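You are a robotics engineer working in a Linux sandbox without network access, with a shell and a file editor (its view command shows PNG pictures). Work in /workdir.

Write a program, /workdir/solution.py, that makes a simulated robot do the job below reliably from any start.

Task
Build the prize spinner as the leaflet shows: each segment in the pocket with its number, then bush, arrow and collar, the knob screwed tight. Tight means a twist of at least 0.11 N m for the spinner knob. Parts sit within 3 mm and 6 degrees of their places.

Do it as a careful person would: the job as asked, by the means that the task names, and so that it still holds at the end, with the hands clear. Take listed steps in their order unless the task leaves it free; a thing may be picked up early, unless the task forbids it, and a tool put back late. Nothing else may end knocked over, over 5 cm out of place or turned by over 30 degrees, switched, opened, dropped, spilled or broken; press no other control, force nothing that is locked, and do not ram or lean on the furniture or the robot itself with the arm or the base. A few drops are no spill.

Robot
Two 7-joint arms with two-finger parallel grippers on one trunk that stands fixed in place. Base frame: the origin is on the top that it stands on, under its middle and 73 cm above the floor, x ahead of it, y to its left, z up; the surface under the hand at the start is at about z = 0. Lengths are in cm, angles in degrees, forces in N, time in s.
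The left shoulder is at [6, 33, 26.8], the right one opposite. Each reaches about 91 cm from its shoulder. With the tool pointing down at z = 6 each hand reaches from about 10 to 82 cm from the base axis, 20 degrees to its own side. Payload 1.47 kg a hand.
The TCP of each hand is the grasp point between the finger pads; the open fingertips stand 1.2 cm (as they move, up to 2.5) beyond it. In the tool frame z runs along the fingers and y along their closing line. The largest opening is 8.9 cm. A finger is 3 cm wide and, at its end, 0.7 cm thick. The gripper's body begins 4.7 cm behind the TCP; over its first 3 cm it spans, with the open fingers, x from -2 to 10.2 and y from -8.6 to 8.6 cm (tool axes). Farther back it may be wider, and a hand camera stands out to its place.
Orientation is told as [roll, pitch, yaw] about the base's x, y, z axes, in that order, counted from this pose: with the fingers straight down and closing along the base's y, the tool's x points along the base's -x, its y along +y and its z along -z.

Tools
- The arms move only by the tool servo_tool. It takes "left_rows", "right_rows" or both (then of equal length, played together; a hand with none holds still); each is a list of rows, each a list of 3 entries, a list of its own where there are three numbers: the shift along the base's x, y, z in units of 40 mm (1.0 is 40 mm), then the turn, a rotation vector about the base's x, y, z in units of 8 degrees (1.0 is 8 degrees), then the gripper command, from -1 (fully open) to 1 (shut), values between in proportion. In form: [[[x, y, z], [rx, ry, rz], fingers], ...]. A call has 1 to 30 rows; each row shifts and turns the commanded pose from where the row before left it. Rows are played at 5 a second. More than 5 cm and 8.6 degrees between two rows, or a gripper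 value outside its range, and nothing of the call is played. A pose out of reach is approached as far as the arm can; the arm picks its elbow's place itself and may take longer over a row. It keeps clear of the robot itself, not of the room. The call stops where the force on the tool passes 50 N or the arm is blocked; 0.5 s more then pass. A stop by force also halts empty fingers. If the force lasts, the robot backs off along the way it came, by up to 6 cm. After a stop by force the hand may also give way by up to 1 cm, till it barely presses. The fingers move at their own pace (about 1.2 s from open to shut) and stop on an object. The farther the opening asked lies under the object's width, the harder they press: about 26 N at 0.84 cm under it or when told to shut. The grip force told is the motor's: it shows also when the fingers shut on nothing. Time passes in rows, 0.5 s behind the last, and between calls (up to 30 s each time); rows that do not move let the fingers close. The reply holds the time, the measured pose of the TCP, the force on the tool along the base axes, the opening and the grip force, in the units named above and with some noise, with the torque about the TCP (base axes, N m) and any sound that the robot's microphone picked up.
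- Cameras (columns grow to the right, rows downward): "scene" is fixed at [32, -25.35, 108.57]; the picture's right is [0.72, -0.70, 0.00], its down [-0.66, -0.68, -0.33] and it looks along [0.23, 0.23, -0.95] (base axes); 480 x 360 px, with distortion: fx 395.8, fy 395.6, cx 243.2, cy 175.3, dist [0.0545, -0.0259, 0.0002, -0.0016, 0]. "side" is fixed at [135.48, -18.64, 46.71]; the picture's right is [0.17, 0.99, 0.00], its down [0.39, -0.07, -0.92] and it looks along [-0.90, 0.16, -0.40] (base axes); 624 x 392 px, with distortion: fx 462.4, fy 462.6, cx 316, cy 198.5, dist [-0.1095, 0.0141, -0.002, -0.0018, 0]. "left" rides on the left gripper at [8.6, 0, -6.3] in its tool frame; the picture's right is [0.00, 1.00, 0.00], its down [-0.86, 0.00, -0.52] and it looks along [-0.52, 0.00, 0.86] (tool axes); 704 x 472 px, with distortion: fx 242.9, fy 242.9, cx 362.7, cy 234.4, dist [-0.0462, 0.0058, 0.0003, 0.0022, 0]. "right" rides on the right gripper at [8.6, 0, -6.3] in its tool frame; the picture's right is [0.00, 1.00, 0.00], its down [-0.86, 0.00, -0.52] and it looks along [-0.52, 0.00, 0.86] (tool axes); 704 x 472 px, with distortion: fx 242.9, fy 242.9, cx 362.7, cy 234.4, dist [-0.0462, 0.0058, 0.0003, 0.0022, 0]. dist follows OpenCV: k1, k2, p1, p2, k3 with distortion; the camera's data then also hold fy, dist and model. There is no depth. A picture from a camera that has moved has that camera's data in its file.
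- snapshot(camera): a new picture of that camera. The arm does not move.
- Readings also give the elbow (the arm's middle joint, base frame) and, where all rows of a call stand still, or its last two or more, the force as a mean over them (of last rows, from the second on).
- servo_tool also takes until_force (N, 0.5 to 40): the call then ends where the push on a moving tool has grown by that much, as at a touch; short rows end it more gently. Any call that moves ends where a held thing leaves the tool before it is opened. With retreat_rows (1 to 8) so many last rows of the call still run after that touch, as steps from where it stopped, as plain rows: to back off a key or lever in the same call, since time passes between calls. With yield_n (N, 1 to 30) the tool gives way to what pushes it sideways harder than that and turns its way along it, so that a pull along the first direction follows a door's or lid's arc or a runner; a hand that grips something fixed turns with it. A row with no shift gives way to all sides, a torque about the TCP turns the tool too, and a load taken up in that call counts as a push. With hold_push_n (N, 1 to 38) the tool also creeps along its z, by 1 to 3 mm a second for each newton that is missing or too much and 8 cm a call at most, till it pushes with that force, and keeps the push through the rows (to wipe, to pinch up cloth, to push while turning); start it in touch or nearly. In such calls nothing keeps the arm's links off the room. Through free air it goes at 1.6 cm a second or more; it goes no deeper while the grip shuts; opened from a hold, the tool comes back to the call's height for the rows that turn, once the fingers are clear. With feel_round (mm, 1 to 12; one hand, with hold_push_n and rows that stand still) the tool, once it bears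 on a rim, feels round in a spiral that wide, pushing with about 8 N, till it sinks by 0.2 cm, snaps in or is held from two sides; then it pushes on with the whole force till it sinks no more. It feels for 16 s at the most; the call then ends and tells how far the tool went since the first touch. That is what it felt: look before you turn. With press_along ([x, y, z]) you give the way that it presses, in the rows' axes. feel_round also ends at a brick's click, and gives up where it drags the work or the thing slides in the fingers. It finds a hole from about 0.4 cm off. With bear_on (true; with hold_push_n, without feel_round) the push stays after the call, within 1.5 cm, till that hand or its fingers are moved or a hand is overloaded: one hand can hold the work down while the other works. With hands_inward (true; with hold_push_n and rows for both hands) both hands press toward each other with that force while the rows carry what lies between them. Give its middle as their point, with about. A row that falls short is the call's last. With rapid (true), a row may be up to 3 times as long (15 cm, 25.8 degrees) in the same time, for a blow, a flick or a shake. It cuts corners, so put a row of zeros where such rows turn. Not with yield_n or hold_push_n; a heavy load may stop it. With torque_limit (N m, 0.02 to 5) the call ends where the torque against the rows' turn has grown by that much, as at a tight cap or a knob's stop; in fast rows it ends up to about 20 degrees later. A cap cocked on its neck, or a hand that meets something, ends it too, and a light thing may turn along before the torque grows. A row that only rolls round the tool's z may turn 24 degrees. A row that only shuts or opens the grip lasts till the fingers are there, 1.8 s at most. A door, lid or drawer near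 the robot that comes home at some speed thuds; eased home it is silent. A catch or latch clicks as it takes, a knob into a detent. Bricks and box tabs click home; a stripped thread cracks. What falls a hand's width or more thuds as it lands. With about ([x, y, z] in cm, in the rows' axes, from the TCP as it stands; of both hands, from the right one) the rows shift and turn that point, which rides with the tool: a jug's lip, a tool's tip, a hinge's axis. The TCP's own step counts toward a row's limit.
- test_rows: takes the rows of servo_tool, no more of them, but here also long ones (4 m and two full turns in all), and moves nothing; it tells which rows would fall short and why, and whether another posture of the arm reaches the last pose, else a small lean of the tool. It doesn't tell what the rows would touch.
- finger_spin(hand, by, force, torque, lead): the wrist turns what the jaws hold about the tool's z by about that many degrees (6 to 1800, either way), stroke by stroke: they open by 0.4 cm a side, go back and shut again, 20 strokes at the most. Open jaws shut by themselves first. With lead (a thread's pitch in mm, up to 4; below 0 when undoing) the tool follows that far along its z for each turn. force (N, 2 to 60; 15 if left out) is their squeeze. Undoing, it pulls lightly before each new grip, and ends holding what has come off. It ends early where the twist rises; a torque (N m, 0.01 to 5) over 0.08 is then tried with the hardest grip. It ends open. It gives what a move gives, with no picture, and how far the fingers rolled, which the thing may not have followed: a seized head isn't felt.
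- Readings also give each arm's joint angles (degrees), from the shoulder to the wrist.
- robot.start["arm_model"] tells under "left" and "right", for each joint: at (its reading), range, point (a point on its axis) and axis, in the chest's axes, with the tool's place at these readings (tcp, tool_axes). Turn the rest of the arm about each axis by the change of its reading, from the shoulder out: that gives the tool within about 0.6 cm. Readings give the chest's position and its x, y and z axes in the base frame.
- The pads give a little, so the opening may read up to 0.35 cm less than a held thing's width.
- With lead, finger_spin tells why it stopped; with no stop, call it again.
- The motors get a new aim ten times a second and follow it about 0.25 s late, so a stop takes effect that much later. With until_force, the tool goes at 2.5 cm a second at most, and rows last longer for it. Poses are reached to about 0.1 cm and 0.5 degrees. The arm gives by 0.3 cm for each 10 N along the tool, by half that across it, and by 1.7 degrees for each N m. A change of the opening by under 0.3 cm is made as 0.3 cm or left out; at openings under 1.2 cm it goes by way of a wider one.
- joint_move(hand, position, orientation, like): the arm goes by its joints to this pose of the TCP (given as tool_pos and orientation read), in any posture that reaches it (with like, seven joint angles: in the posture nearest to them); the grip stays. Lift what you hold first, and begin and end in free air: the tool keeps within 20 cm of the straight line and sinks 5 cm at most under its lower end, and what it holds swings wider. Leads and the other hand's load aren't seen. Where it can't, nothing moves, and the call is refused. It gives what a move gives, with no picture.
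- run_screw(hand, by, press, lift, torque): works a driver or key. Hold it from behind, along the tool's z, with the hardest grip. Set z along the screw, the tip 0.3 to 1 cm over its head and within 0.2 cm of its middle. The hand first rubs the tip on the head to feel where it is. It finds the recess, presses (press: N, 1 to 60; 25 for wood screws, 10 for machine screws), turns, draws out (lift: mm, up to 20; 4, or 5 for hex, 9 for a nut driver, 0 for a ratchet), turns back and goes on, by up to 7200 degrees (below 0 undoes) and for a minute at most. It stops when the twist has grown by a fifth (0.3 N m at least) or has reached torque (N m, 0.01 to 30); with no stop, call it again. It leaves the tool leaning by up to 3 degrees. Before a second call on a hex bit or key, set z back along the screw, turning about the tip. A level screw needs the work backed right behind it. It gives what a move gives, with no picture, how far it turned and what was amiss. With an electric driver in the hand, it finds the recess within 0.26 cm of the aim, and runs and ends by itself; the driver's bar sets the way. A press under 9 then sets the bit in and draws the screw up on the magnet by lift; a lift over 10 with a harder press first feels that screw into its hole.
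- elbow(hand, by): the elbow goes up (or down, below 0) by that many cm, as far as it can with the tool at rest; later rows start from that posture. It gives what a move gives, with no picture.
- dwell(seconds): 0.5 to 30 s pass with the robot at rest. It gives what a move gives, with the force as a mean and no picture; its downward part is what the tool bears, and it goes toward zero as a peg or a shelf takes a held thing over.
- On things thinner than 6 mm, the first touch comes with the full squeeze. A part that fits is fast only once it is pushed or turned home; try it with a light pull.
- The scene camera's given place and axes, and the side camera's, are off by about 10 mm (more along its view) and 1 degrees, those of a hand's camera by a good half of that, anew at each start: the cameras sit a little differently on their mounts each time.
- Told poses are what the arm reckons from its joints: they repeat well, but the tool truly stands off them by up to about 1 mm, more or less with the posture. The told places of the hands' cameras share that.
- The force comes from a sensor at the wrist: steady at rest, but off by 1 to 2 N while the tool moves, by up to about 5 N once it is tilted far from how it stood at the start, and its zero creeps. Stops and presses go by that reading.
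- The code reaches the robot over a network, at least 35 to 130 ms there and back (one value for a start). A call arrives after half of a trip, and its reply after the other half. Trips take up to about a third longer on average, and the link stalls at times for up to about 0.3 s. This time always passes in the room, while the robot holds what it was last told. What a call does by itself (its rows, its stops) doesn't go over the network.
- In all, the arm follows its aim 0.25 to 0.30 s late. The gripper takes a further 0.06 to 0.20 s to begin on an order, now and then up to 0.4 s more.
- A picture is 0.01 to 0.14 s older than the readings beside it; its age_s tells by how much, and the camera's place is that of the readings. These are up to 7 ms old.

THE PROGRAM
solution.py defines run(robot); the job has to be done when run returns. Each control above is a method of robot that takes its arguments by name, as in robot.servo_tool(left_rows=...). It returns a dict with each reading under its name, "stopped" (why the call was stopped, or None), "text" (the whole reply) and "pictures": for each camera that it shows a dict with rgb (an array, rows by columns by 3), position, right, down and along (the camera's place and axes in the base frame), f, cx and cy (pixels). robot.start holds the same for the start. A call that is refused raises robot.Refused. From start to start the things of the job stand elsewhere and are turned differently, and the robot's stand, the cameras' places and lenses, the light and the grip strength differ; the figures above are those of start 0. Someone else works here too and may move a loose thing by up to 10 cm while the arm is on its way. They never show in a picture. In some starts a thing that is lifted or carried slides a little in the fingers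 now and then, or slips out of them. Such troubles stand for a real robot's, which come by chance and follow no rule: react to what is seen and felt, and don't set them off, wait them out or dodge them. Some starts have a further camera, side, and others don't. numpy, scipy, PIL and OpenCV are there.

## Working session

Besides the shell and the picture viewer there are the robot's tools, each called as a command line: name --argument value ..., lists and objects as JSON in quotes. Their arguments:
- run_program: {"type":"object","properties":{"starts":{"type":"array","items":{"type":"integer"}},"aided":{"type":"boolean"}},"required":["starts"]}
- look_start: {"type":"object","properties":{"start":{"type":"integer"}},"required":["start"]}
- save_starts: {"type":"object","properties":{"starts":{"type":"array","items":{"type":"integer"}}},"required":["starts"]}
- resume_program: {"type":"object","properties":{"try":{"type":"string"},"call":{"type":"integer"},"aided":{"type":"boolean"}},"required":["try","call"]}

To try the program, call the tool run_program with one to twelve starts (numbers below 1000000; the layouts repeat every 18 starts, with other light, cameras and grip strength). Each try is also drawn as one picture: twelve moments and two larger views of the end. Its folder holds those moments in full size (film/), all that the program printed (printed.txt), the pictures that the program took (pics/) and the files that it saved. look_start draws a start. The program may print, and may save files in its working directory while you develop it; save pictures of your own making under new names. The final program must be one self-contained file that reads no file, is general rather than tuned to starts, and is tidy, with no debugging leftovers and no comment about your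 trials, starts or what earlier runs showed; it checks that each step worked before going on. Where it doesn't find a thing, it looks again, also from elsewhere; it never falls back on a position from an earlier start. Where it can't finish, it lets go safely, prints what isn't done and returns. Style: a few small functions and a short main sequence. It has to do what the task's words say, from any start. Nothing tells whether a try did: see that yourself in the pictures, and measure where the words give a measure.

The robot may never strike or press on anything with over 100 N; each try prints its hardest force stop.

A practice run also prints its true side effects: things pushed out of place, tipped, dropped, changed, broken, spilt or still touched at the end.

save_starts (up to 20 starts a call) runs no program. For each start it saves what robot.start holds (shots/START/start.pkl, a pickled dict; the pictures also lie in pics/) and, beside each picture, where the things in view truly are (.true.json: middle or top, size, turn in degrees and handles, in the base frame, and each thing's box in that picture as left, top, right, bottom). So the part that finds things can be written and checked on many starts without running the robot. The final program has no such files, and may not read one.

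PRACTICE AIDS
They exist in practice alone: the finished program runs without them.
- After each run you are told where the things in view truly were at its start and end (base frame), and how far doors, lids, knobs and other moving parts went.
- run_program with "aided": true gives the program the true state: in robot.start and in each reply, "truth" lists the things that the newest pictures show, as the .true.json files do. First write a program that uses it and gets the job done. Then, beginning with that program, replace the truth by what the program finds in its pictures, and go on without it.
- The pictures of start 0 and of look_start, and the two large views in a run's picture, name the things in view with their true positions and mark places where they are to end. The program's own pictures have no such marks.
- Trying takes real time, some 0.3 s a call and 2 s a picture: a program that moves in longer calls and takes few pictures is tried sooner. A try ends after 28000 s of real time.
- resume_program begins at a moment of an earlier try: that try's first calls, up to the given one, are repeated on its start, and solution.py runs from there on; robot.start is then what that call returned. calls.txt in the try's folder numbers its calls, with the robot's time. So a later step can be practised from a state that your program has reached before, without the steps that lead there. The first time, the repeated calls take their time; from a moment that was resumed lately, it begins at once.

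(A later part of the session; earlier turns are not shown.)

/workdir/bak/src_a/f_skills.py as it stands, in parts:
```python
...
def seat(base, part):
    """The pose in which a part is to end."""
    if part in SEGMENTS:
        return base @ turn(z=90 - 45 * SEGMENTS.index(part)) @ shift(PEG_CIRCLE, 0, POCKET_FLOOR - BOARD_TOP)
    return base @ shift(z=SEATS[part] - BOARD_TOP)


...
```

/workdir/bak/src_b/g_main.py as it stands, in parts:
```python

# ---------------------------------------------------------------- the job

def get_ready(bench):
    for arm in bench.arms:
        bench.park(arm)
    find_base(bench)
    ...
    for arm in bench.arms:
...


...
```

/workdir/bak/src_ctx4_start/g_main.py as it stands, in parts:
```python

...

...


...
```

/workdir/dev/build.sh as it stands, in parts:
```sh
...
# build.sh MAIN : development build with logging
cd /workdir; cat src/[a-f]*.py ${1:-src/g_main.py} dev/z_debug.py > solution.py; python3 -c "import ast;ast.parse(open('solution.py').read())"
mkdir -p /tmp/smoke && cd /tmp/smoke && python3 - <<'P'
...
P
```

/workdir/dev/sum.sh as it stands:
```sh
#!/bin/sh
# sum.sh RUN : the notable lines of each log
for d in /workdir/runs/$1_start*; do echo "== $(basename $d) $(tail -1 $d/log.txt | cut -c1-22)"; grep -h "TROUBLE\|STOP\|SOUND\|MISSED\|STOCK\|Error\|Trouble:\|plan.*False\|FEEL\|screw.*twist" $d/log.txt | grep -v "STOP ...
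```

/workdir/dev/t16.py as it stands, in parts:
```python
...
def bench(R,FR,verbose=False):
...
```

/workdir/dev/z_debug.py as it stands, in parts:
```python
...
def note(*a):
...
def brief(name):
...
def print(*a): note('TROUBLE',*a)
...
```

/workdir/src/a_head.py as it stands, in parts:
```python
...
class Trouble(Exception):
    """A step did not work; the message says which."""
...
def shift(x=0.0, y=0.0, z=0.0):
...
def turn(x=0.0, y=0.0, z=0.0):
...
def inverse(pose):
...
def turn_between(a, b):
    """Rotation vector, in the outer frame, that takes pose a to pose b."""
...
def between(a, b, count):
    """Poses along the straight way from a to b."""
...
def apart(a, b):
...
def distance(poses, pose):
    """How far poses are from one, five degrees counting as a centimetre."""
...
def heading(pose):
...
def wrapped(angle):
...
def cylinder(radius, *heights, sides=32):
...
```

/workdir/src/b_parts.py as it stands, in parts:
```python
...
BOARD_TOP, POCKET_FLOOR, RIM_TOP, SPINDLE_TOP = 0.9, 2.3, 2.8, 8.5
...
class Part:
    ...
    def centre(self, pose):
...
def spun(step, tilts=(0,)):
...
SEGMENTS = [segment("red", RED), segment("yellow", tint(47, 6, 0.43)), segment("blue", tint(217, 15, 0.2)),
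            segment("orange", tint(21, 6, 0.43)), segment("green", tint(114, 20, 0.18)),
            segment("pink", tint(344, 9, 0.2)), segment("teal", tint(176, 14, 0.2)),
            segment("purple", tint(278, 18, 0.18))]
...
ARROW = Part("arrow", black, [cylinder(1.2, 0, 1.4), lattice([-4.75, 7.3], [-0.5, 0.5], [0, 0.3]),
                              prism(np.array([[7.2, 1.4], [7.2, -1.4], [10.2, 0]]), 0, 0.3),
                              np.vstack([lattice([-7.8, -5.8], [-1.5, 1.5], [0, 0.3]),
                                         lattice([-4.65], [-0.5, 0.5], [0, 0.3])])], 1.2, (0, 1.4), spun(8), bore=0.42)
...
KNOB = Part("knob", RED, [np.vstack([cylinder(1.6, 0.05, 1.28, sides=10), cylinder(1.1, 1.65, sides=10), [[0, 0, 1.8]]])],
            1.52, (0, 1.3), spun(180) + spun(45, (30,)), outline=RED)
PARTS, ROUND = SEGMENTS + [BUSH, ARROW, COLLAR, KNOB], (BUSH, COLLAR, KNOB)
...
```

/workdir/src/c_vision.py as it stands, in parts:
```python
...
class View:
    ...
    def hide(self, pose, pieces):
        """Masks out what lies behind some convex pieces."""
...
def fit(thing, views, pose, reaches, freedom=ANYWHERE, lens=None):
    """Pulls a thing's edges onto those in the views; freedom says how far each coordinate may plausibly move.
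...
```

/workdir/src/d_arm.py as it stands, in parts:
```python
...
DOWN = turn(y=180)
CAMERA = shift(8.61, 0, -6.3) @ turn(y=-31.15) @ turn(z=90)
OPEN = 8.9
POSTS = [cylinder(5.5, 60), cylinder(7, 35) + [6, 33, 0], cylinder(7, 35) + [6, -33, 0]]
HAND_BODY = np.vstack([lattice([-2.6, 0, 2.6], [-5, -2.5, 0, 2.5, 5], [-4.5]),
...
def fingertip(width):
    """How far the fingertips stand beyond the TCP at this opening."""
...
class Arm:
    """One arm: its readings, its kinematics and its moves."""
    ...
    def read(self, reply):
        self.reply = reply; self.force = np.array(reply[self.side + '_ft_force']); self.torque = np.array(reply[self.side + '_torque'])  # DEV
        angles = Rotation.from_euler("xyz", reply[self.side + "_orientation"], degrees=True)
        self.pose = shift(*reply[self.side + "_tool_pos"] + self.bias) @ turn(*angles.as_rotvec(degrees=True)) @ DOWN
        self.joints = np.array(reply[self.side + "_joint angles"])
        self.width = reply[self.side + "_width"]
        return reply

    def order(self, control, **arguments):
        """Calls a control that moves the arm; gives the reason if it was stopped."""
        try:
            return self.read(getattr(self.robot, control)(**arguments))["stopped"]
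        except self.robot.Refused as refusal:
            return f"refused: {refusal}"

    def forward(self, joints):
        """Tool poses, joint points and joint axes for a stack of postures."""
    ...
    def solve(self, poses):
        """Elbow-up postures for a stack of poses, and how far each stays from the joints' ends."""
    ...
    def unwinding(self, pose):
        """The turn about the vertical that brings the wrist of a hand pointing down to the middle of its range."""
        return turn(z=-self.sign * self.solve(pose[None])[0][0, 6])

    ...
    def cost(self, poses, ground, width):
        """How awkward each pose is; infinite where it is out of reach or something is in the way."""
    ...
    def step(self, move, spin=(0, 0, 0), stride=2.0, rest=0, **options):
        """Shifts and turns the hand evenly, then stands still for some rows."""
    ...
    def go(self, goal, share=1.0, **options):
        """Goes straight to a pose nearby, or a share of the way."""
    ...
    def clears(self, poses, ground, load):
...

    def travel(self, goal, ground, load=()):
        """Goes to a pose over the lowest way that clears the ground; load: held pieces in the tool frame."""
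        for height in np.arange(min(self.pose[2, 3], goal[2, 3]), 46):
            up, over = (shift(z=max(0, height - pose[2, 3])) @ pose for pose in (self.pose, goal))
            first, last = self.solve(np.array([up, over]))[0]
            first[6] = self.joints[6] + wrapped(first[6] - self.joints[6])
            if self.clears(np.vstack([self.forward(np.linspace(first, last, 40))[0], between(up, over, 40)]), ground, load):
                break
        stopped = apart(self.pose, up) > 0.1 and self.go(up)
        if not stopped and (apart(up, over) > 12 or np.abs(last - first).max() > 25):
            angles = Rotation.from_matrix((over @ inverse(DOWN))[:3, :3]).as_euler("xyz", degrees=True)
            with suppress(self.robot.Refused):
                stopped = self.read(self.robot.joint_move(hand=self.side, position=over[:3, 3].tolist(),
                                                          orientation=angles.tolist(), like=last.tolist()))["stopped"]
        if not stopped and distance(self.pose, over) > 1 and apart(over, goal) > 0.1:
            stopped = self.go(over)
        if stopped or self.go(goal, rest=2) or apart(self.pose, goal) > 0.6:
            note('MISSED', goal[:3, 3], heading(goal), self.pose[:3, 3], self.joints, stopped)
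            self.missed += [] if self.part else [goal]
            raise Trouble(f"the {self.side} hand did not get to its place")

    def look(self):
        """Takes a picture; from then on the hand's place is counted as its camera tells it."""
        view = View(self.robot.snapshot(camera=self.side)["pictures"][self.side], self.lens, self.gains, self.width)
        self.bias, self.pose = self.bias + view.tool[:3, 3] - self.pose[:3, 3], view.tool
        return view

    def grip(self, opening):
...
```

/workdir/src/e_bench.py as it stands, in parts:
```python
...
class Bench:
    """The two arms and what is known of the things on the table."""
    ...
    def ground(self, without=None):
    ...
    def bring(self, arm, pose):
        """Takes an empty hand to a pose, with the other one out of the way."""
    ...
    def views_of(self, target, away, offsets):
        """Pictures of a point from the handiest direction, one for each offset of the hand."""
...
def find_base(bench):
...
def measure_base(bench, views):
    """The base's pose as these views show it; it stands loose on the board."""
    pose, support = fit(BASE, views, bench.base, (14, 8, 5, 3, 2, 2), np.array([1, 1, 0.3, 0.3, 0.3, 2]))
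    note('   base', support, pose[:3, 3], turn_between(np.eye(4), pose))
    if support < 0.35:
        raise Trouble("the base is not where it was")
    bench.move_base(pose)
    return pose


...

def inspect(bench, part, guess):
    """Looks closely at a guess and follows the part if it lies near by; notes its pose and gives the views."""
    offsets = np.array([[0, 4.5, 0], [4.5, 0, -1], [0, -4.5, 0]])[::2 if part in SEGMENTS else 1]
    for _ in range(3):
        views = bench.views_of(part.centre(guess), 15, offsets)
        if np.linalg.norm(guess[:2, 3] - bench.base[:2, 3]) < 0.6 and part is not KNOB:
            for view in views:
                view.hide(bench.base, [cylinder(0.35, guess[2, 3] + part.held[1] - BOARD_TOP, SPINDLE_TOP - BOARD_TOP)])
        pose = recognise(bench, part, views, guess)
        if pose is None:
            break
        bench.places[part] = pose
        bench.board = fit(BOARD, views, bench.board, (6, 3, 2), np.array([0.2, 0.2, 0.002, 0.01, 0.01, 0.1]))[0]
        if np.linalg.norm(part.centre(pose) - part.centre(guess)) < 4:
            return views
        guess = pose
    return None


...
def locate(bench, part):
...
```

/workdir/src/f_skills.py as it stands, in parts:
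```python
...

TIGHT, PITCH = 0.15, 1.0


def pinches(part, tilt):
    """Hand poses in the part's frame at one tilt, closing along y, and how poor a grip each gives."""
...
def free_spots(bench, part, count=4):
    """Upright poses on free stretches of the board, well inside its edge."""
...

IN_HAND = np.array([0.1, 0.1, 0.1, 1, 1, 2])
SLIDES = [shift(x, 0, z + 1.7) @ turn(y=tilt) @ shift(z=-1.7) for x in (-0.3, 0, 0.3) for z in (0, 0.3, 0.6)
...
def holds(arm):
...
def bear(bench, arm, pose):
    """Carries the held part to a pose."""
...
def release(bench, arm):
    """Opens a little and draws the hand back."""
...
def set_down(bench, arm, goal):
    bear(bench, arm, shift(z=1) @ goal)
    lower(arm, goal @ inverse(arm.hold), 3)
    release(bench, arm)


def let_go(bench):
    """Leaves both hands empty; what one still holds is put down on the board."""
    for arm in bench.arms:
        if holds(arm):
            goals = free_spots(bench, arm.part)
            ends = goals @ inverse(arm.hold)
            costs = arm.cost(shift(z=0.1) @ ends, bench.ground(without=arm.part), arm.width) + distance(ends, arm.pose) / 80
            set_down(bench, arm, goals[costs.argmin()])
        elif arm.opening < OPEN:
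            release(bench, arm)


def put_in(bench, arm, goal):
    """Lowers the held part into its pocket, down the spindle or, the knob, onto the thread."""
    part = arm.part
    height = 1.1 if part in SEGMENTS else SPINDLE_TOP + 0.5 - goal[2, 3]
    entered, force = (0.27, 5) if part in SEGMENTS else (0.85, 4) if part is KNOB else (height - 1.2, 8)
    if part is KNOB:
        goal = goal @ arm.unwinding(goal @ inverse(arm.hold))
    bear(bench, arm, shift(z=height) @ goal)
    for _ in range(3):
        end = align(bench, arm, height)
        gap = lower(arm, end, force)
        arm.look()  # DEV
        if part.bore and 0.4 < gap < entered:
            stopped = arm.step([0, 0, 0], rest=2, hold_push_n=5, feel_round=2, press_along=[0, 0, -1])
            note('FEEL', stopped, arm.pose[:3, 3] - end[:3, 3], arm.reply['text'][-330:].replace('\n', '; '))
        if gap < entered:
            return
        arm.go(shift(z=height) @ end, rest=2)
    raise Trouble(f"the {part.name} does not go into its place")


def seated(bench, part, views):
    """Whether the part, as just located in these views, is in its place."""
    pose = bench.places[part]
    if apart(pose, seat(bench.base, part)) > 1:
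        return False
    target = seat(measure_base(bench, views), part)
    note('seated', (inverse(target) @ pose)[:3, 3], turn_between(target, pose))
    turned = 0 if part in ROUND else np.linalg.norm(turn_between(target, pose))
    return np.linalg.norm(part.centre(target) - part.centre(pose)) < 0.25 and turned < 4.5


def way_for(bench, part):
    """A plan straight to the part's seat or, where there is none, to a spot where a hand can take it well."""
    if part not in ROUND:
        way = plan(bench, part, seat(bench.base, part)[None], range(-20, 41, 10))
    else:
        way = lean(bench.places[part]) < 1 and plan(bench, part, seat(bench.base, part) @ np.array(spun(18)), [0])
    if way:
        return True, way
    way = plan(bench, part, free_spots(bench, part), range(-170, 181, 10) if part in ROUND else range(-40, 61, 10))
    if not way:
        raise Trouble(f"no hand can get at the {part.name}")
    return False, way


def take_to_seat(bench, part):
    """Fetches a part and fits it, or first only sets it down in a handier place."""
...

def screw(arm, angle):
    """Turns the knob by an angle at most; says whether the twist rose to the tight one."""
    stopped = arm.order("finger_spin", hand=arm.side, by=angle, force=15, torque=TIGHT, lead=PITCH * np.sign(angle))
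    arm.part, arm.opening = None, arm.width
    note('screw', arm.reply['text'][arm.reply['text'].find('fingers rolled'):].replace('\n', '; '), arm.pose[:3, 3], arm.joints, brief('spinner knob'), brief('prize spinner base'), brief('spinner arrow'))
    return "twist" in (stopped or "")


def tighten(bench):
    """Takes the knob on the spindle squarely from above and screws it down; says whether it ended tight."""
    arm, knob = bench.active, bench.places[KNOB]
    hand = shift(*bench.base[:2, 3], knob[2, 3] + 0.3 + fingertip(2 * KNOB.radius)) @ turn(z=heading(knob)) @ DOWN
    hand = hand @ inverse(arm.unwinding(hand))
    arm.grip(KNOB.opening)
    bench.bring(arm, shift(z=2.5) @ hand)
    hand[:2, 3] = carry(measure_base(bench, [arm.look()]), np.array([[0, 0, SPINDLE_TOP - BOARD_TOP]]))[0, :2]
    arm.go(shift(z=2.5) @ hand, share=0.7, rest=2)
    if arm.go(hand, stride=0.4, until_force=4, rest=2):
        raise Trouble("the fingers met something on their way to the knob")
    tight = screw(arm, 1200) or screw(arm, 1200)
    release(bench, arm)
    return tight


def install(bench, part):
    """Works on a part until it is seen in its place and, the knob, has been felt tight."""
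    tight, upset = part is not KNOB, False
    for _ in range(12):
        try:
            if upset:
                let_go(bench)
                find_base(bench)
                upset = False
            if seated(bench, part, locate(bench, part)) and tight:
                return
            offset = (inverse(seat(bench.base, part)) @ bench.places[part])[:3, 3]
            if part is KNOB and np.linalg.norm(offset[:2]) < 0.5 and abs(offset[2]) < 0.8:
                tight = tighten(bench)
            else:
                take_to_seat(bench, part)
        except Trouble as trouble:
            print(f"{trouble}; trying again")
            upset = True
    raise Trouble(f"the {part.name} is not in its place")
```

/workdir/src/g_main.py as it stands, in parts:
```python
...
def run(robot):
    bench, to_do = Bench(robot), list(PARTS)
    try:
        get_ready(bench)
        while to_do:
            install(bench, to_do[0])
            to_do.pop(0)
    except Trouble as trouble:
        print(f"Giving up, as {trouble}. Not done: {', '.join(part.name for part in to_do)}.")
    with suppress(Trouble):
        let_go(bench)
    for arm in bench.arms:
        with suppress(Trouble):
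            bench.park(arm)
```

```bash
cd /workdir
python3 - <<'E'
import re
def sub(path, old, new):
    s=open(path).read(); assert s.count(old)==1,(path,old,s.count(old)); open(path,'w').write(s.replace(old,new))
p='src/d_arm.py'
s=open(p).read()
a=s.index('    def travel('); b=s.index('    def look(')
s=s[:a]+'''    def swing(self, first, last, splits=2):
        """Goes from one posture to another by the joints, in halves where the whole way is refused."""
        goal = self.forward(last[None])[0][0]
        angles = Rotation.from_matrix((goal @ inverse(DOWN))[:3, :3]).as_euler("xyz", degrees=True)
        stopped = self.order("joint_move", hand=self.side, position=goal[:3, 3].tolist(), orientation=angles.tolist(),
                             like=last.tolist())
        if stopped == REFUSED and splits:
            note('SPLIT', first, last)
            middle = (first + last) / 2
            return self.swing(first, middle, splits - 1) or self.swing(middle, last, splits - 1)
        return stopped

    def travel(self, goal, ground, load=()):
        """Goes to a pose over the lowest way that clears the ground; load: held pieces in the tool frame."""
        for height in np.arange(min(self.pose[2, 3], goal[2, 3]), 46):
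            up, over = (shift(z=max(0, height - pose[2, 3])) @ pose for pose in (self.pose, goal))
            now, first, last = self.solve(np.array([self.pose, up, over]))[0]
            first = self.joints + wrapped(first - now)
            if self.clears(np.vstack([self.forward(np.linspace(first, last, 40))[0], between(up, over, 40)]), ground, load):
                break
        stopped = apart(self.pose, up) > 0.1 and self.go(up)
        if not stopped and (apart(up, over) > 12 or np.abs(last - first).max() > 25):
            stopped = self.swing(self.joints, last)
        if not stopped and distance(self.pose, over) > 1 and apart(over, goal) > 0.1:
            stopped = self.go(over)
        if stopped or self.go(goal, rest=2) or apart(self.pose, goal) > 0.6:
            note('MISSED', goal[:3, 3], heading(goal), self.pose[:3, 3], self.joints, stopped)
            self.missed += [] if self.part else [goal]
            raise Trouble(f"the {self.side} hand did not get to its place")

'''+s[b:]
open(p,'w').write(s)
sub(p,'''        except self.robot.Refused as refusal:
            return f"refused: {refusal}"''','''        except self.robot.Refused:
            return REFUSED''')
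sub(p,'OPEN = 8.9\n','OPEN, REFUSED = 8.9, "refused"\n')
p='src/e_bench.py'
sub(p,'if support < 0.35:\n        raise Trouble("the base is not where','if support < 0.52:\n        raise Trouble("the base is not where')
sub(p,'''        if np.linalg.norm(guess[:2, 3] - bench.base[:2, 3]) < 0.6 and part is not KNOB:
            for view in views:
                view.hide(bench.base, [cylinder(0.35, guess[2, 3] + part.held[1] - BOARD_TOP, SPINDLE_TOP - BOARD_TOP)])
''','''        mask_stack(bench, views, part, guess)
''')
sub(p,'''def inspect(''','''def on_spindle(bench, pose):
    return np.linalg.norm(pose[:2, 3] - bench.base[:2, 3]) < 0.6


def mask_stack(bench, views, part, pose):
    """Masks out so much of the spindle, and of what is on it, as stands higher than the part."""
    for view in views:
        if on_spindle(bench, pose) and part is not KNOB:
            view.hide(bench.base, [cylinder(0.35, pose[2, 3] + part.held[1] - BOARD_TOP, SPINDLE_TOP - BOARD_TOP)])
        for other, place in bench.places.items():
            if other is not part and on_spindle(bench, place) and place[2, 3] > pose[2, 3]:
                view.hide(place, other.solids)


def inspect(''')
p='src/f_skills.py'
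sub(p,'bear(bench, arm, shift(z=1) @ goal)','bear(bench, arm, shift(z=2) @ goal)')
sub(p,'bear(bench, arm, shift(z=height) @ goal)','bear(bench, arm, shift(z=height + 0.8) @ goal)')
s=open(p).read()
a=s.index('def let_go('); b=s.index('def put_in(')
s=s[:a]+'''def let_go(bench):
    """Leaves both hands empty; what one still holds is put down on the board or, failing that, right below."""
    for arm in bench.arms:
        if holds(arm):
            goals = free_spots(bench, arm.part)
            ends = goals @ inverse(arm.hold)
            costs = arm.cost(shift(z=0.1) @ ends, bench.ground(without=arm.part), arm.width) + distance(ends, arm.pose) / 80
            with suppress(Trouble):
                if np.isfinite(costs).any():
                    set_down(bench, arm, goals[costs.argmin()])
        if holds(arm):
            arm.step([0, 0, -arm.pose[2, 3]], stride=0.3, until_force=4)
        if arm.opening == 0:
            release(bench, arm)


'''+s[b:]
a=s.index('def seated('); b=s.index('def way_for(')
s=s[:a]+'''def in_place(base, part, pose):
    target = seat(base, part)
    note('seated', part.name, (inverse(target) @ pose)[:3, 3], turn_between(target, pose))
    turned = 0 if part in ROUND else np.linalg.norm(turn_between(target, pose))
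    return np.linalg.norm(part.centre(target) - part.centre(pose)) < 0.25 and turned < 4


def seated(bench, part):
    """Locates the part and says whether it is in its place."""
    views = locate(bench, part)
    pose = bench.places[part]
    return apart(pose, seat(bench.base, part)) < 1 and in_place(measure_base(bench, views), part, pose)


def doubtful(bench, parts):
    """Those of the parts that a look at the whole spinner does not show in their places."""
    views = bench.views_of(bench.base[:3, 3], 23, np.array([[0, 6, 0], [0, -6, 0]]))
    base, found = measure_base(bench, views), []
    for part in reversed(parts):
        mask_stack(bench, views, part, seat(base, part))
        pose, support = fit(part, views, seat(base, part), (6, 4, 3, 2, 2))
        note('overall', part.name, support)
        if support < 0.55 or not in_place(base, part, pose):
            found.insert(0, part)
    return found


'''+s[b:]
a=s.index('def install(')
s=s[:a]+'''def aim_arrow(bench):
    """Swings the arrow on the spindle round to its place, with its shaft loosely between the fingers."""
    arm, arrow = bench.active, bench.places[ARROW]
    angle = heading(inverse(arrow) @ bench.base)
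    hands = arrow @ shift(5.4, 0, fingertip(1.3) - 0.3) @ np.array(spun(180)) @ DOWN
    hand = hands[np.abs(arm.solve(hands)[0][:, 6]).argmin()]
    arm.grip(3)
    bench.bring(arm, shift(z=2) @ hand)
    if arm.go(hand, stride=0.4, until_force=4):
        raise Trouble("the fingers met something on their way to the arrow")
    arm.grip(1.3)
    for pose in between(arrow, arrow @ turn(z=angle), int(abs(angle) / 10) + 2)[1:]:
        arm.go(pose @ inverse(arrow) @ hand, stride=0.3, rest=2)
    arm.grip(3)
    release(bench, arm)


def install(bench, part):
    """Works on a part until it is seen in its place and, the knob, has been felt tight."""
    tight, upset = part is not KNOB, False
    for _ in range(12):
        try:
            if upset:
                let_go(bench)
                find_base(bench)
                upset = False
            if seated(bench, part) and tight:
                return
            pose = bench.places[part]
            height = abs(pose[2, 3] - seat(bench.base, part)[2, 3]) if on_spindle(bench, pose) else np.inf
            if part is KNOB and height < 0.8:
                tight = tighten(bench)
            elif part is ARROW and height < 0.2:
                aim_arrow(bench)
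            else:
                take_to_seat(bench, part)
        except Trouble as trouble:
            print(f"{trouble}; trying again")
            upset = True
    raise Trouble(f"the {part.name} is not in its place")

'''
open(p,'w').write(s)
p='src/g_main.py'
sub(p,'''        while to_do:
            install(bench, to_do[0])
            to_do.pop(0)
''','''        while to_do:
            install(bench, to_do[0])
            part = to_do.pop(0)
            if part in checks:
                to_do[:0] = doubtful(bench, checks.pop(part))
''')
sub(p,'''    bench, to_do = Bench(robot), list(PARTS)
''','''    bench, to_do = Bench(robot), list(PARTS)
    checks = {SEGMENTS[-1]: SEGMENTS, KNOB: SEGMENTS + [ARROW]}
''')
E
sed -i 's/TROUBLE\\|STOP/TROUBLE\\|SPLIT\\|STOP/' dev/sum.sh; dev/build.sh
```

```text
(no output)
```

run_program --starts '[37,49]' --aided true

```text
start 37: the program ran to its end; ended at 904 s after 601 calls; force stops 0; side effects: none; picture: runs/019_start37/film.png
truly, at the start (base frame, cm): red spinner segment middle [66.5, 13.6, 2.0], turned 6.0 degrees; yellow spinner segment middle [29.5, 2.0, 2.0], turned -8.0 degrees; blue spinner segment middle [77.0, 13.6, 2.0], turned 4.0 degrees; orange spinner segment middle [19.0, 2.0, 2.0], turned 7.0 degrees; green spinner segment middle [66.5, 2.1, 2.0], turned -5.0 degrees; pink spinner segment middle [29.5, 13.5, 2.0], turned 8.0 degrees; teal spinner segment middle [15.9, 19.4, 2.0], turned -69.0 degrees; purple spinner segment middle [81.7, 1.5, 2.0], turned 77.0 degrees; spinner bush middle [23.7, -15.3, 1.0], turned -172.0 degrees; spinner arrow middle [70.7, -7.2, 1.6], turned 0.0 degrees; spinner collar middle [17.4, 10.2, 1.4], turned 92.0 degrees; spinner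 knob middle [13.4, -8.4, 1.6], turned 25.0 degrees; favour jar lid middle [40.0, 31.5, 8.1], turned -180.0 degrees; prize spinner base middle [48.0, 3.8, 4.7], turned 0.0 degrees; spinner kit board middle [48.0, 3.3, 0.5], turned 0.0 degrees; favour jar middle [40.0, 31.5, 4.3], turned -180.0 degrees
truly, at the end (base frame, cm): red spinner segment middle [48.1, 11.1, 3.4], turned 0.0 degrees; yellow spinner segment middle [52.8, 9.1, 3.4], turned -46.0 degrees; blue spinner segment middle [54.8, 4.3, 3.4], turned -90.0 degrees; orange spinner segment middle [52.8, -0.4, 3.4], turned -135.0 degrees; green spinner segment middle [48.1, -2.4, 3.4], turned 180.0 degrees; pink spinner segment middle [43.3, -0.5, 3.4], turned 135.0 degrees; teal spinner segment middle [41.3, 4.3, 3.4], turned 90.0 degrees; purple spinner segment middle [43.2, 9.1, 3.4], turned 44.0 degrees; spinner bush middle [48.1, 4.3, 4.0], turned -170.0 degrees; spinner arrow middle [49.2, 4.4, 5.8], turned 0.0 degrees; spinner collar middle [48.0, 4.3, 7.0], turned 95.0 degrees; spinner knob middle [48.0, 4.3, 8.5], turned -115.0 degrees; favour jar lid middle [40.0, 31.5, 8.1], turned -180.0 degrees; kraft party bag middle [24.0, 31.5, 5.9]; favour jar middle [40.0, 31.5, 4.3], turned -180.0 degrees

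start 49: the program ran to its end; ended at 892 s after 542 calls; force stops 0; side effects: none; picture: runs/019_start49/film.png
truly, at the start (base frame, cm): red spinner segment middle [66.5, 13.6, 2.0], turned 6.0 degrees; yellow spinner segment middle [29.5, 2.0, 2.0], turned -8.0 degrees; blue spinner segment middle [82.2, 11.9, 2.0], turned 91.0 degrees; orange spinner segment middle [14.9, 4.1, 2.0], turned 3.0 degrees; green spinner segment middle [66.5, 2.1, 2.0], turned -5.0 degrees; pink spinner segment middle [29.5, 13.5, 2.0], turned 8.0 degrees; teal spinner segment middle [14.6, 20.6, 1.8], turned -130.0 degrees; purple spinner segment middle [77.0, 2.1, 2.0], turned 3.0 degrees; spinner bush middle [27.2, -15.2, 1.0], turned -8.0 degrees; spinner arrow middle [70.7, -7.2, 1.6], turned 0.0 degrees; spinner collar middle [15.2, -11.5, 1.4], turned -128.0 degrees; spinner knob middle [21.4, -8.0, 1.8], turned -80.0 degrees; favour jar lid middle [40.0, 31.5, 8.1], turned -180.0 degrees; kraft party bag middle [24.0, 31.5, 5.9]; favour jar middle [40.0, 31.5, 4.3], turned -180.0 degrees; prize spinner base middle [48.0, 3.8, 4.7], turned 0.0 degrees
truly, at the end (base frame, cm): red spinner segment middle [48.4, 11.2, 3.4], turned -4.0 degrees; yellow spinner segment middle [53.1, 9.0, 3.4], turned -49.0 degrees; blue spinner segment middle [54.8, 4.0, 3.4], turned -93.0 degrees; orange spinner segment middle [52.5, -0.7, 3.4], turned -138.0 degrees; green spinner segment middle [47.6, -2.3, 3.4], turned 176.0 degrees; pink spinner segment middle [43.0, 0.0, 3.4], turned 132.0 degrees; teal spinner segment middle [41.2, 4.8, 3.4], turned 86.0 degrees; purple spinner segment middle [43.5, 9.5, 3.4], turned 41.0 degrees; spinner bush middle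 [48.0, 4.5, 4.0], turned 155.0 degrees; spinner arrow middle [49.3, 4.4, 5.8], turned -3.0 degrees; spinner collar middle [48.0, 4.5, 7.0], turned -171.0 degrees; spinner knob middle [48.0, 4.4, 8.5], turned -100.0 degrees; favour jar lid middle [40.0, 31.5, 8.1], turned -180.0 degrees; kraft party bag middle [24.0, 31.5, 5.9]; favour jar middle [40.0, 31.5, 4.3], turned -180.0 degrees
truly, parts that move: car drawer slides from 0 (shut) to 375 (open) mm: 0 at the start, 0 to 0 on the way, 0 at the end; second chair seat turns from 0 (shut) to 360 (open) degrees: 0 at the start, 0 to 0 on the way, 0 at the end
```

```bash
cd /workdir; dev/sum.sh 019 200; grep -h -A1 overall runs/019_start37/log.txt | cut -c1-120 | grep -v "^--"
```

```text
== 019_start37 [904s #601 p175] end [
[259s #204 p58] STOP joint_move stopped (right hand): the held thing left the tool; the commanded pose is now the measured one
[259s #204 p58] MISSED [47.9  -2.02  7.59] 125.49 [57.4   1.08 14.26] [ 32.9  33.    0.8  85.5  -0.5  61.8 -11.8] stopped (right hand): the held thing left the tool; the commanded pose is now the meas
[259s #204 p58] TROUBLE the right hand did not get to its place; trying again
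[371s #296 p83] SPLIT [ 67.1  20.2   0.1 110.3  40.3  58.5 -99.8] [ 62.    27.97   0.    98.93 -35.92  76.76 131.96]
[469s #375 p109] plan bush left False tilt 80 [-2.18  0.    1.48] [25.11 -1.52  1.44] 30.0
[649s #516 p151] plan knob right False tilt 40 [-0.46 -0.15  3.1 ] [31.08 -1.49  0.83] 0.0
[875s #577 p166] screw fingers rolled: 700.0; strokes: 6; stopped: the twist at the wrist rose to the torque asked for [47.85  4.31 10.39] [   4.8   19.    31.5  117.8  -14.8   46.7 -106.8] ([48.0, 4.
== 019_start49 [892s #542 p152] end [
[329s #244 p69] plan teal segment left False tilt 40 [ 0.71 -0.23  3.68] [27.03  2.1   0.89] 0.0
[446s #337 p94] plan bush left False tilt 70 [-1.67 -1.21  2.17] [37.07 -7.67  1.27] 20.0
[572s #430 p120] plan collar right False tilt 20 [-0.34  0.    3.08] [29.05 -7.67  0.88] 0.0
[868s #522 p145] screw fingers rolled: 700.0; strokes: 6; stopped: the twist at the wrist rose to the torque asked for [48.02  4.49 10.31] [   4.9   18.3   31.1  118.9  -14.7   45.2 -102.3] ([48.0, 4.
[458s #366 p106] overall purple segment 0.85
[458s #366 p106] seated purple segment [-0.07  0.07  0.11] [ 0.75 -1.55 -0.67]
[458s #366 p106] overall teal segment 0.84
[458s #366 p106] seated teal segment [ 0.03  0.01 -0.05] [ 1.58  0.37 -0.29]
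[458s #366 p106] overall pink segment 0.89
[458s #366 p106] seated pink segment [ 0.   -0.04  0.08] [-0.25 -0.75 -0.05]
[458s #366 p106] overall green segment 0.88
[458s #366 p106] seated green segment [-0.03  0.    0.22] [ 0.37 -2.42  0.02]
[458s #366 p106] overall orange segment 0.9
[458s #366 p106] seated orange segment [-0.05 -0.01  0.07] [-0.08 -0.04  0.07]
[458s #366 p106] overall blue segment 0.83
[458s #366 p106] seated blue segment [ 0.01 -0.07  0.06] [ 2.2  -0.14  0.02]
[458s #366 p106] overall yellow segment 0.82
[458s #366 p106] seated yellow segment [-0.04  0.02  0.07] [-0.97  1.56  0.15]
[458s #366 p106] overall red segment 0.83
[458s #366 p106] seated red segment [-0.06  0.02 -0.05] [ 2.11  0.49 -0.13]
[891s #590 p171] overall arrow 0.91
[891s #590 p171] seated arrow [-0.    0.03 -0.03] [-0.09 -0.12  0.24]
[891s #590 p171] overall purple segment 0.9
[891s #590 p171] seated purple segment [-0.04 -0.    0.31] [-3.07 -2.36  0.35]
[891s #590 p171] overall teal segment 0.87
[891s #590 p171] seated teal segment [ 0.2  -0.   -0.29] [ 0.64  1.9  -0.05]
[891s #590 p171] overall pink segment 0.86
[891s #590 p171] seated pink segment [ 0.02 -0.03  0.11] [ 0.57 -1.15 -0.25]
[891s #590 p171] overall green segment 0.89
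[891s #590 p171] seated green segment [-0.03  0.    0.24] [ 0.98 -2.18  0.  ]
[891s #590 p171] overall orange segment 0.89
[891s #590 p171] seated orange segment [-0.05 -0.02  0.06] [-0.17 -0.05  0.11]
[891s #590 p171] overall blue segment 0.89
[891s #590 p171] seated blue segment [ 0.03 -0.08 -0.02] [ 1.43 -0.35  0.03]
[891s #590 p171] overall yellow segment 0.85
[891s #590 p171] seated yellow segment [-0.02  0.04  0.03] [-0.76  1.6   0.56]
[891s #590 p171] overall red segment 0.84
[891s #590 p171] seated red segment [-0.08  0.03 -0.07] [ 2.37  0.3  -0.31]
```

```bash
cd /workdir; grep -h -E "screw" runs/019_start49/log.txt | cut -c1-400; grep -h "    base" runs/019_start49/log.txt | awk 'NR%4==0' | cut -c1-90; sed -n '/plan green/,/plan pink/p' runs/019_start37/log.txt | cut -c1-200
```

```text
[717s #503 p141] screw fingers rolled: 360.0; strokes: 8 [47.89  4.19 10.92] [103.1  57.7 -79.1 106.2  63.7  67.6 116.6] ([48.0, 4.4, 9.0], -107.0, 0) ([48.0, 3.9, 4.7], 0.0, 0) ([49.3, 4.3, 5.8], 0.0, 0)
[806s #521 p145] screw fingers rolled: 1060.0; strokes: 7 [48.13  4.39 10.57] [   2.3   19.1   34.   118.   -15.7   46.5 -148.9] ([48.0, 4.4, 8.7], -86.0, 0) ([48.0, 3.9, 4.7], 0.0, 0) ([49.3, 4.3, 5.8], 0.0, 0)
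[868s #522 p145] screw fingers rolled: 700.0; strokes: 6; stopped: the twist at the wrist rose to the torque asked for [48.02  4.49 10.31] [   4.9   18.3   31.1  118.9  -14.7   45.2 -102.3] ([48.0, 4.4, 8.5], -100.0, 0) ([48.0, 3.9, 4.7], -3.0, 0) ([49.3, 4.4, 5.8], -3.0, 0)
[141s #103 p29]    base 0.89 [48.06  4.37  0.91] [-0.08  0.08 -0.06]
[198s #147 p41]    base 0.86 [48.05  4.35  0.93] [ 0.01 -0.05 -0.08]
[265s #196 p55]    base 0.76 [48.06  4.37  0.9 ] [-0.03  0.01 -0.16]
[320s #237 p67]    base 0.89 [48.05  4.32  0.91] [ 0.01  0.03 -0.08]
[413s #309 p85]    base 0.9 [48.03  4.35  0.9 ] [ 0.17  0.21 -0.04]
[500s #375 p102]    base 0.91 [47.92  4.25  0.94] [-0.16  0.18 -0.11]
[562s #423 p117]    base 0.87 [47.93  4.24  0.92] [-0.23  0.18 -0.13]
[657s #497 p139]    base 0.91 [47.91  4.25  0.94] [-0.16  0.2  -0.11]
[878s #531 p148]    base 0.88 [48.06  4.48  0.93] [ 0.02  0.09 -3.48]
[244s #194 p56] plan green segment right True tilt 0 [-0.   -0.    3.33] [47.92 -2.12  2.3 ] 0.0
[250s #198 p57] pre 0.96 [-0.02 -0.01 -0.  ]
[254s #202 p58] picked 1.4 0.96 [-0.07  0.01  3.39] [-0.    0.    3.33] [-0.86  0.26 -0.54] TRUE ([-0.1, -0.1, 2.3], 0)
[259s #204 p58] STOP joint_move stopped (right hand): the held thing left the tool; the commanded pose is now the measured one
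[259s #204 p58] MISSED [47.9  -2.02  7.59] 125.49 [57.4   1.08 14.26] [ 32.9  33.    0.8  85.5  -0.5  61.8 -11.8] stopped (right hand): the held thing left the tool; the commanded pose is now the meas
[259s #204 p58] TROUBLE the right hand did not get to its place; trying again
[268s #210 p59] find_base 0.8 [48.02  4.29  1.06] -0.27
[275s #215 p61] recognise green segment 0.91 [61.26  2.62  2.32] 22.42
[280s #220 p63] recognise green segment 0.83 [61.27  2.68  2.28] 21.52
[280s #220 p63] plan green segment right True tilt 10 [0.31 0.23 3.59] [47.99 -2.26  2.3 ] 0.0
[284s #224 p64] pre 0.9 [ 0.01 -0.07  0.  ]
[289s #228 p65] picked 1.4 0.89 [-0.23  0.02  3.68] [-0.24 -0.    3.61] [-0.29 -0.14 -0.45] TRUE ([-0.2, -0.1, 2.4], 22)
[295s #232 p66] align 0.9 0.9 hold change [-0.04 -0.05  0.01] [0.77 0.1  0.33] TRUE ([-0.3, -0.2, 2.5], 1)
[295s #232 p66]    base 0.89 [47.92  4.44  0.9 ] [ 0.02 -0.    0.09]
[295s #232 p66]    miss [-0.02  0.09] [ 0.34 -0.85  0.44]
[296s #234 p67] align 0.91 0.91 hold change [-0.01  0.01  0.04] [ 0.02 -0.35  0.24] TRUE ([-0.3, -0.1, 2.5], 0)
[296s #234 p67]    base 0.88 [47.93  4.45  0.91] [ 0.04 -0.02  0.08]
[296s #234 p67]    miss [-0.    0.03] [ 0.4  -0.05  0.67]
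[298s #235 p67] lower -0.07 [-0.2  0.1 -0.2] [-0.02 -0.03  0.  ] False
[300s #236 p67] lower -0.12 [-1.  -0.9  2.5] [0.04 0.   0.01] False
[310s #245 p70] recognise green segment 0.77 [47.97 -2.22  2.36] 1.96
[310s #245 p70]    base 0.88 [47.93  4.42  0.89] [-0.07  0.05  0.06]
[310s #245 p70] seated green segment [0.09 0.03 0.07] [ 1.78  0.9  -0.69]
[322s #254 p72] recognise pink segment 0.9 [29.38 13.42  0.89] 0.58
[322s #254 p72] plan pink segment left True tilt 0 [-0.    0.    3.33] [43.3  -0.22  2.3 ] 0.0
```

View /workdir/runs/019_start49/film.png

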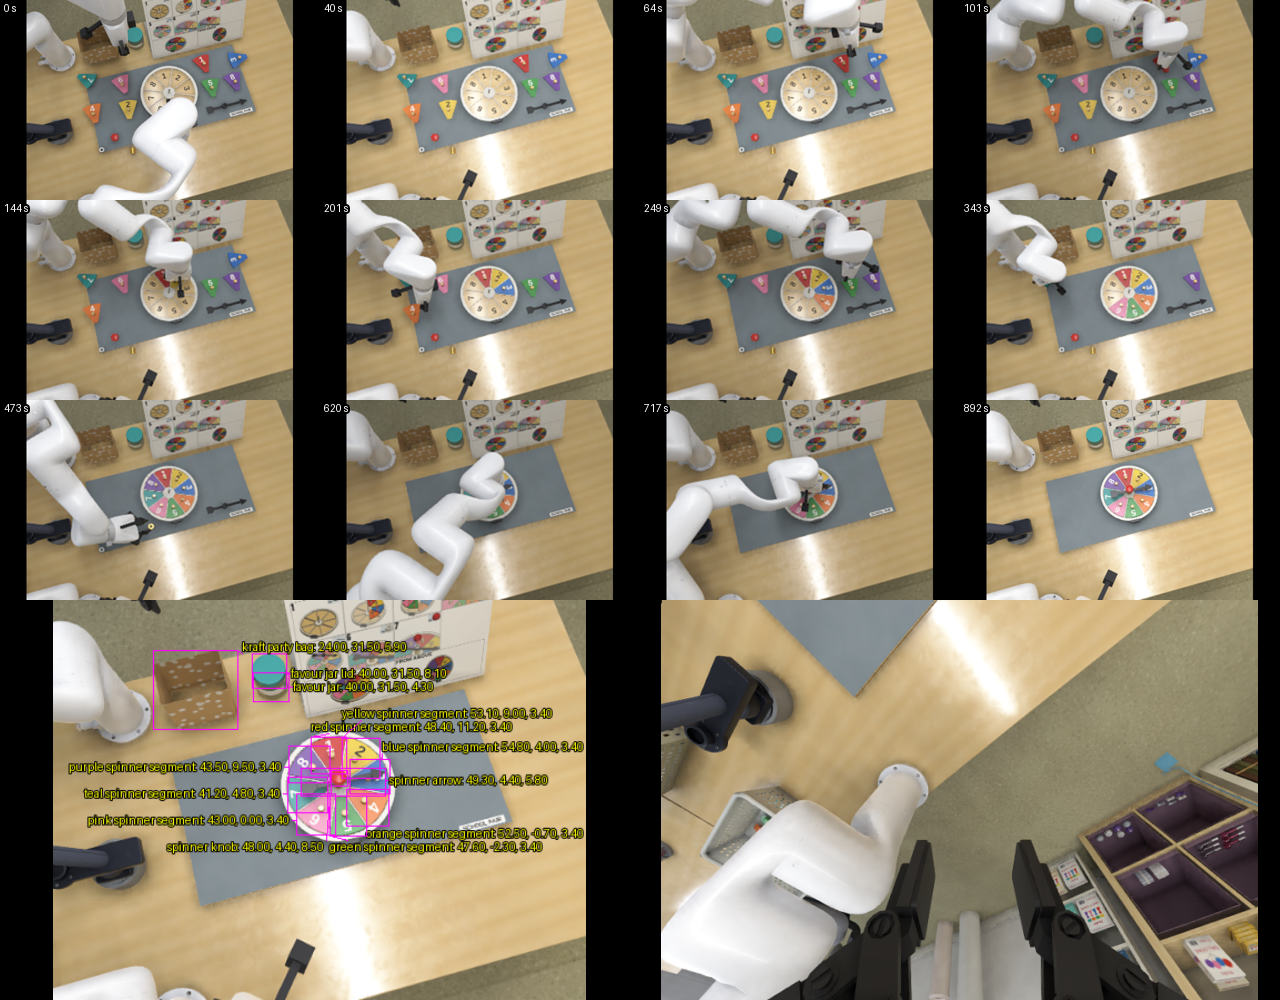

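```bash
cd /workdir; grep -n finger_spin runs/019_start49/calls.txt; cat > dev/x2.py <<'E'

def run(robot):
    arm = Arm(robot, "left")
    def state(tag):
        arm.look()
        note(tag, round(heading(arm.pose),1), arm.pose[:3,3], 'T', arm.reply['left_torque'], arm.width, arm.joints, brief('spinner knob'), brief('prize spinner base'))
    arm.opening = arm.width
    state('open')
    def centre(j):
        goal = arm.pose @ inverse(arm.unwinding(arm.pose)) @ turn(z=-j)
        up = shift(z=3)
        arm.go(up @ arm.pose)
        arm.swing(arm.joints, arm.solve((up @ goal)[None])[0][0]); arm.go(up @ goal, rest=2); arm.go(goal, rest=2)
    centre(80); state('centred')
    st = arm.order("finger_spin", hand="left", by=1200, force=15, torque=0.07, lead=1.0)
    note(st, arm.reply['text'][arm.reply['text'].find('fingers rolled'):].replace('\n', '; ')); arm.opening = arm.width; state('spun')
    arm.grip(0); state('shut')
    for k in range(14):
        arm.step([0,0,0],[0,0,-3.0], rest=3); state(f'cw{k}')
        if arm.torque[2] > 0.2: break
    arm.grip(4.4); state('open')
E
dev/build.sh dev/x2.py
```

```text
503:503 716.9 s finger_spin
521:521 806.5 s finger_spin
522:522 867.7 s finger_spin
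```

resume_program --try "019_start49" --call 521 --aided true

```text
start 49: the program ran to its end; ended at 881 s after 24 calls; force stops 0; side effects: none; picture: runs/020_start49/film.png
truly, at the start (base frame, cm): red spinner segment middle [66.5, 13.6, 2.0], turned 6.0 degrees; yellow spinner segment middle [29.5, 2.0, 2.0], turned -8.0 degrees; blue spinner segment middle [82.2, 11.9, 2.0], turned 91.0 degrees; orange spinner segment middle [14.9, 4.1, 2.0], turned 3.0 degrees; green spinner segment middle [66.5, 2.1, 2.0], turned -5.0 degrees; pink spinner segment middle [29.5, 13.5, 2.0], turned 8.0 degrees; teal spinner segment middle [14.6, 20.6, 1.8], turned -130.0 degrees; purple spinner segment middle [77.0, 2.1, 2.0], turned 3.0 degrees; spinner bush middle [27.2, -15.2, 1.0], turned -8.0 degrees; spinner arrow middle [70.7, -7.2, 1.6], turned 0.0 degrees; spinner collar middle [15.2, -11.5, 1.4], turned -128.0 degrees; spinner knob middle [21.4, -8.0, 1.8], turned -80.0 degrees; favour jar lid middle [40.0, 31.5, 8.1], turned -180.0 degrees; kraft party bag middle [24.0, 31.5, 5.9]; favour jar middle [40.0, 31.5, 4.3], turned -180.0 degrees; prize spinner base middle [48.0, 3.8, 4.7], turned 0.0 degrees
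truly, at the end (base frame, cm): red spinner segment middle [48.0, 11.1, 3.4], turned -1.0 degrees; yellow spinner segment middle [52.8, 9.1, 3.4], turned -46.0 degrees; blue spinner segment middle [54.8, 4.4, 3.4], turned -90.0 degrees; orange spinner segment middle [52.8, -0.4, 3.4], turned -135.0 degrees; green spinner segment middle [48.0, -2.4, 3.4], turned -180.0 degrees; pink spinner segment middle [43.2, -0.4, 3.4], turned 135.0 degrees; teal spinner segment middle [41.3, 4.3, 3.4], turned 90.0 degrees; purple spinner segment middle [43.3, 9.1, 3.4], turned 45.0 degrees; spinner bush middle [48.0, 4.4, 4.0], turned 158.0 degrees; spinner arrow middle [49.3, 4.3, 5.8], turned 0.0 degrees; spinner collar middle [48.0, 4.4, 7.0], turned -168.0 degrees; spinner knob middle [48.0, 4.4, 8.5], turned -103.0 degrees; prize spinner base middle [48.0, 3.9, 4.7], turned 0.0 degrees; spinner kit board middle [48.0, 3.3, 0.5], turned 0.0 degrees; favour jar lid middle [40.0, 31.5, 8.1], turned -180.0 degrees; favour jar middle [40.0, 31.5, 4.3], turned -180.0 degrees
truly, parts that move: car drawer slides from 0 (shut) to 375 (open) mm: 0 at the start, 0 to 0 on the way, 0 at the end; second chair seat turns from 0 (shut) to 360 (open) degrees: 0 at the start, 0 to 0 on the way, 0 at the end
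```

```bash
cd /workdir; cut -c1-220 runs/020_start49/log.txt
```

```text
[806s #1 p1] open 165.5 [48.1   4.39 10.53] T [0.07, -0.07, 0.01] 4.56 [   2.3   19.1   34.   118.   -15.7   46.5 -148.9] ([48.0, 4.4, 8.7], -86.0, 0) ([48.0, 3.9, 4.7], 0.0, 0)
[816s #6 p2] centred 45.1 [48.09  4.32 10.57] T [0.07, -0.09, 0.01] 4.56 [ 31.7  15.8   3.1 118.6  -2.4  44.7  81.4] ([48.0, 4.4, 8.7], -86.0, 0) ([48.0, 3.9, 4.7], 0.0, 0)
[869s #7 p2] STOP finger_spin the twist at the wrist rose to the torque asked for
[869s #7 p2] the twist at the wrist rose to the torque asked for fingers rolled: 707.0; strokes: 6; stopped: the twist at the wrist rose to the torque asked for
[869s #8 p3] spun -73.9 [48.05  4.34 10.35] T [0.06, -0.12, 0.01] 4.81 [ 13.7  17.   21.8 118.8  -9.8  44.6 -32.4] ([48.0, 4.4, 8.5], -88.0, 0) ([48.0, 3.9, 4.7], 0.0, 0)
[870s #10 p4] shut -73.9 [48.05  4.33 10.35] T [0.05, -0.1, 0.02] 3.19 [ 13.7  17.   21.8 118.8  -9.7  44.6 -32.4] ([48.0, 4.4, 8.5], -88.0, 0) ([48.0, 3.9, 4.7], 0.0, 0)
[872s #12 p5] cw0 -76.5 [48.08  4.33 10.32] T [0.06, -0.07, 0.15] 3.19 [ 13.3  17.   22.2 118.8  -9.8  44.6 -35.1] ([48.0, 4.4, 8.5], -91.0, 0) ([48.0, 3.9, 4.7], 0.0, 0)
[873s #14 p6] cw1 -79.5 [48.07  4.33 10.33] T [0.05, -0.11, 0.18] 3.19 [ 12.8  17.1  22.7 118.9  -9.9  44.6 -38. ] ([48.0, 4.4, 8.5], -94.0, 0) ([48.0, 3.9, 4.7], 0.0, 0)
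[875s #16 p7] cw2 -82.6 [48.05  4.34 10.35] T [0.11, -0.11, 0.17] 3.19 [ 12.4  17.   23.1 119.1 -10.   44.3 -40.9] ([48.0, 4.4, 8.5], -97.0, 0) ([48.0, 3.9, 4.7], 0.0, 0)
[876s #18 p8] cw3 -85.7 [48.04  4.33 10.3 ] T [0.07, -0.1, 0.17] 3.19 [ 11.9  17.   23.6 119.2 -10.2  44.2 -44. ] ([48.0, 4.4, 8.5], -100.0, 0) ([48.0, 3.9, 4.7], 0.0, 0)
[878s #20 p9] cw4 -88.5 [48.04  4.36 10.33] T [0.06, -0.12, 0.2] 3.19 [ 11.5  17.   24.  119.3 -10.3  44.1 -46.7] ([48.0, 4.4, 8.5], -102.0, 0) ([48.0, 3.9, 4.7], 0.0, 0)
[879s #22 p10] cw5 -91.4 [48.05  4.35 10.35] T [0.03, 0.07, 0.27] 3.15 [ 11.   17.2  24.5 119.1 -10.2  44.3 -49.8] ([48.0, 4.4, 8.5], -103.0, 0) ([48.0, 3.9, 4.7], 0.0, 0)
[881s #24 p11] open -91.9 [48.03  4.34 10.33] T [0.1, -0.04, 0.01] 4.41 [ 10.9  17.2  24.6 119.1 -10.2  44.4 -50.3] ([48.0, 4.4, 8.5], -103.0, 0) ([48.0, 3.9, 4.7], 0.0, 0)
[881s #24 p11] end [('red', [48.0, 11.1, 3.4], -1.0, 0), ('yellow', [52.8, 9.1, 3.4], -46.0, 0), ('blue', [54.8, 4.4, 3.4], -90.0, 0), ('orange', [52.8, -0.4, 3.4], -135.0, 0), ('green', [48.0, -2.4, 3.4], -180.0, 0), ('
```

```bash
cd /workdir; python3 - <<'E'
def sub(path, old, new):
    s=open(path).read(); assert s.count(old)==1,(path,old,s.count(old)); open(path,'w').write(s.replace(old,new))
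p='src/d_arm.py'
sub(p,'''        """The turn about the vertical that brings the wrist of a hand pointing down to the middle of its range."""
        return turn(z=-self.sign * self.solve(pose[None])[0][0, 6])''','''        """The turn about the vertical that leaves the wrist of a hand pointing down room for a clockwise stroke."""
        return turn(z=80 - self.sign * self.solve(pose[None])[0][0, 6])''')
sub(p,'''        self.width = reply[self.side + "_width"]
''','''        self.width, self.twist = reply[self.side + "_width"], reply[self.side + "_torque"][2]
''')
p='src/f_skills.py'
sub(p,'TIGHT, PITCH = 0.15, 1.0\n\n\n','')
s=open(p).read()
a=s.index('def screw('); b=s.index('def tighten(')
s=s[:a]+'''def screw(arm, angle):
    """Spins the knob down by an angle at most; says whether its twist began to rise."""
    stopped = arm.order("finger_spin", hand=arm.side, by=angle, force=15, torque=TIGHT / 2, lead=PITCH_MM)
    arm.part, arm.opening = None, arm.width
    note('screw', arm.reply['text'][arm.reply['text'].find('fingers rolled'):].replace('\\n', '; '), arm.pose[:3, 3], arm.joints, brief('spinner knob'), brief('prize spinner base'), brief('spinner arrow'))
    return "twist" in (stopped or "")


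def nip_up(arm):
    """Turns the knob on in small steps with the hardest grip; says whether the wrist has felt it tight."""
    arm.step([0, 0, 0], rest=3)
    slack, twists = arm.twist, []
    arm.grip(0)
    while len(twists) < 20:
        arm.step([0, 0, 0], [0, 0, -2.5], rest=3)
        twists.append(arm.twist - slack)
        if len(twists) > 1 and min(twists[-2:]) > TIGHT:
            note('NIP', np.array(twists), brief('spinner knob'), brief('prize spinner base'))
            return True
    note('NIP failed', np.array(twists), brief('spinner knob'), brief('prize spinner base'))
    return False


'''+s[b:]
open(p,'w').write(s)
sub(p,'tight = screw(arm, 1200) or screw(arm, 1200)','tight = screw(arm, 1080) and nip_up(arm)')
sub(p,'IN_HAND = np.array(','TIGHT, PITCH_MM = 0.14, 1.0\nIN_HAND = np.array(')
E
sed -i 's/FEEL\\|screw.\*twist/FEEL\\|NIP/' dev/sum.sh; cat dev/sum.sh; dev/build.sh
```

```text
#!/bin/sh
# sum.sh RUN : the notable lines of each log
for d in /workdir/runs/$1_start*; do echo "== $(basename $d) $(tail -1 $d/log.txt | cut -c1-22)"; grep -h "TROUBLE\|SPLIT\|STOP\|SOUND\|MISSED\|STOCK\|Error\|Trouble:\|plan.*False\|FEEL\|NIP" $d/log.txt | grep -v "STOP finger" | cut -c1-${2:-150} | head -${3:-14}; done
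```

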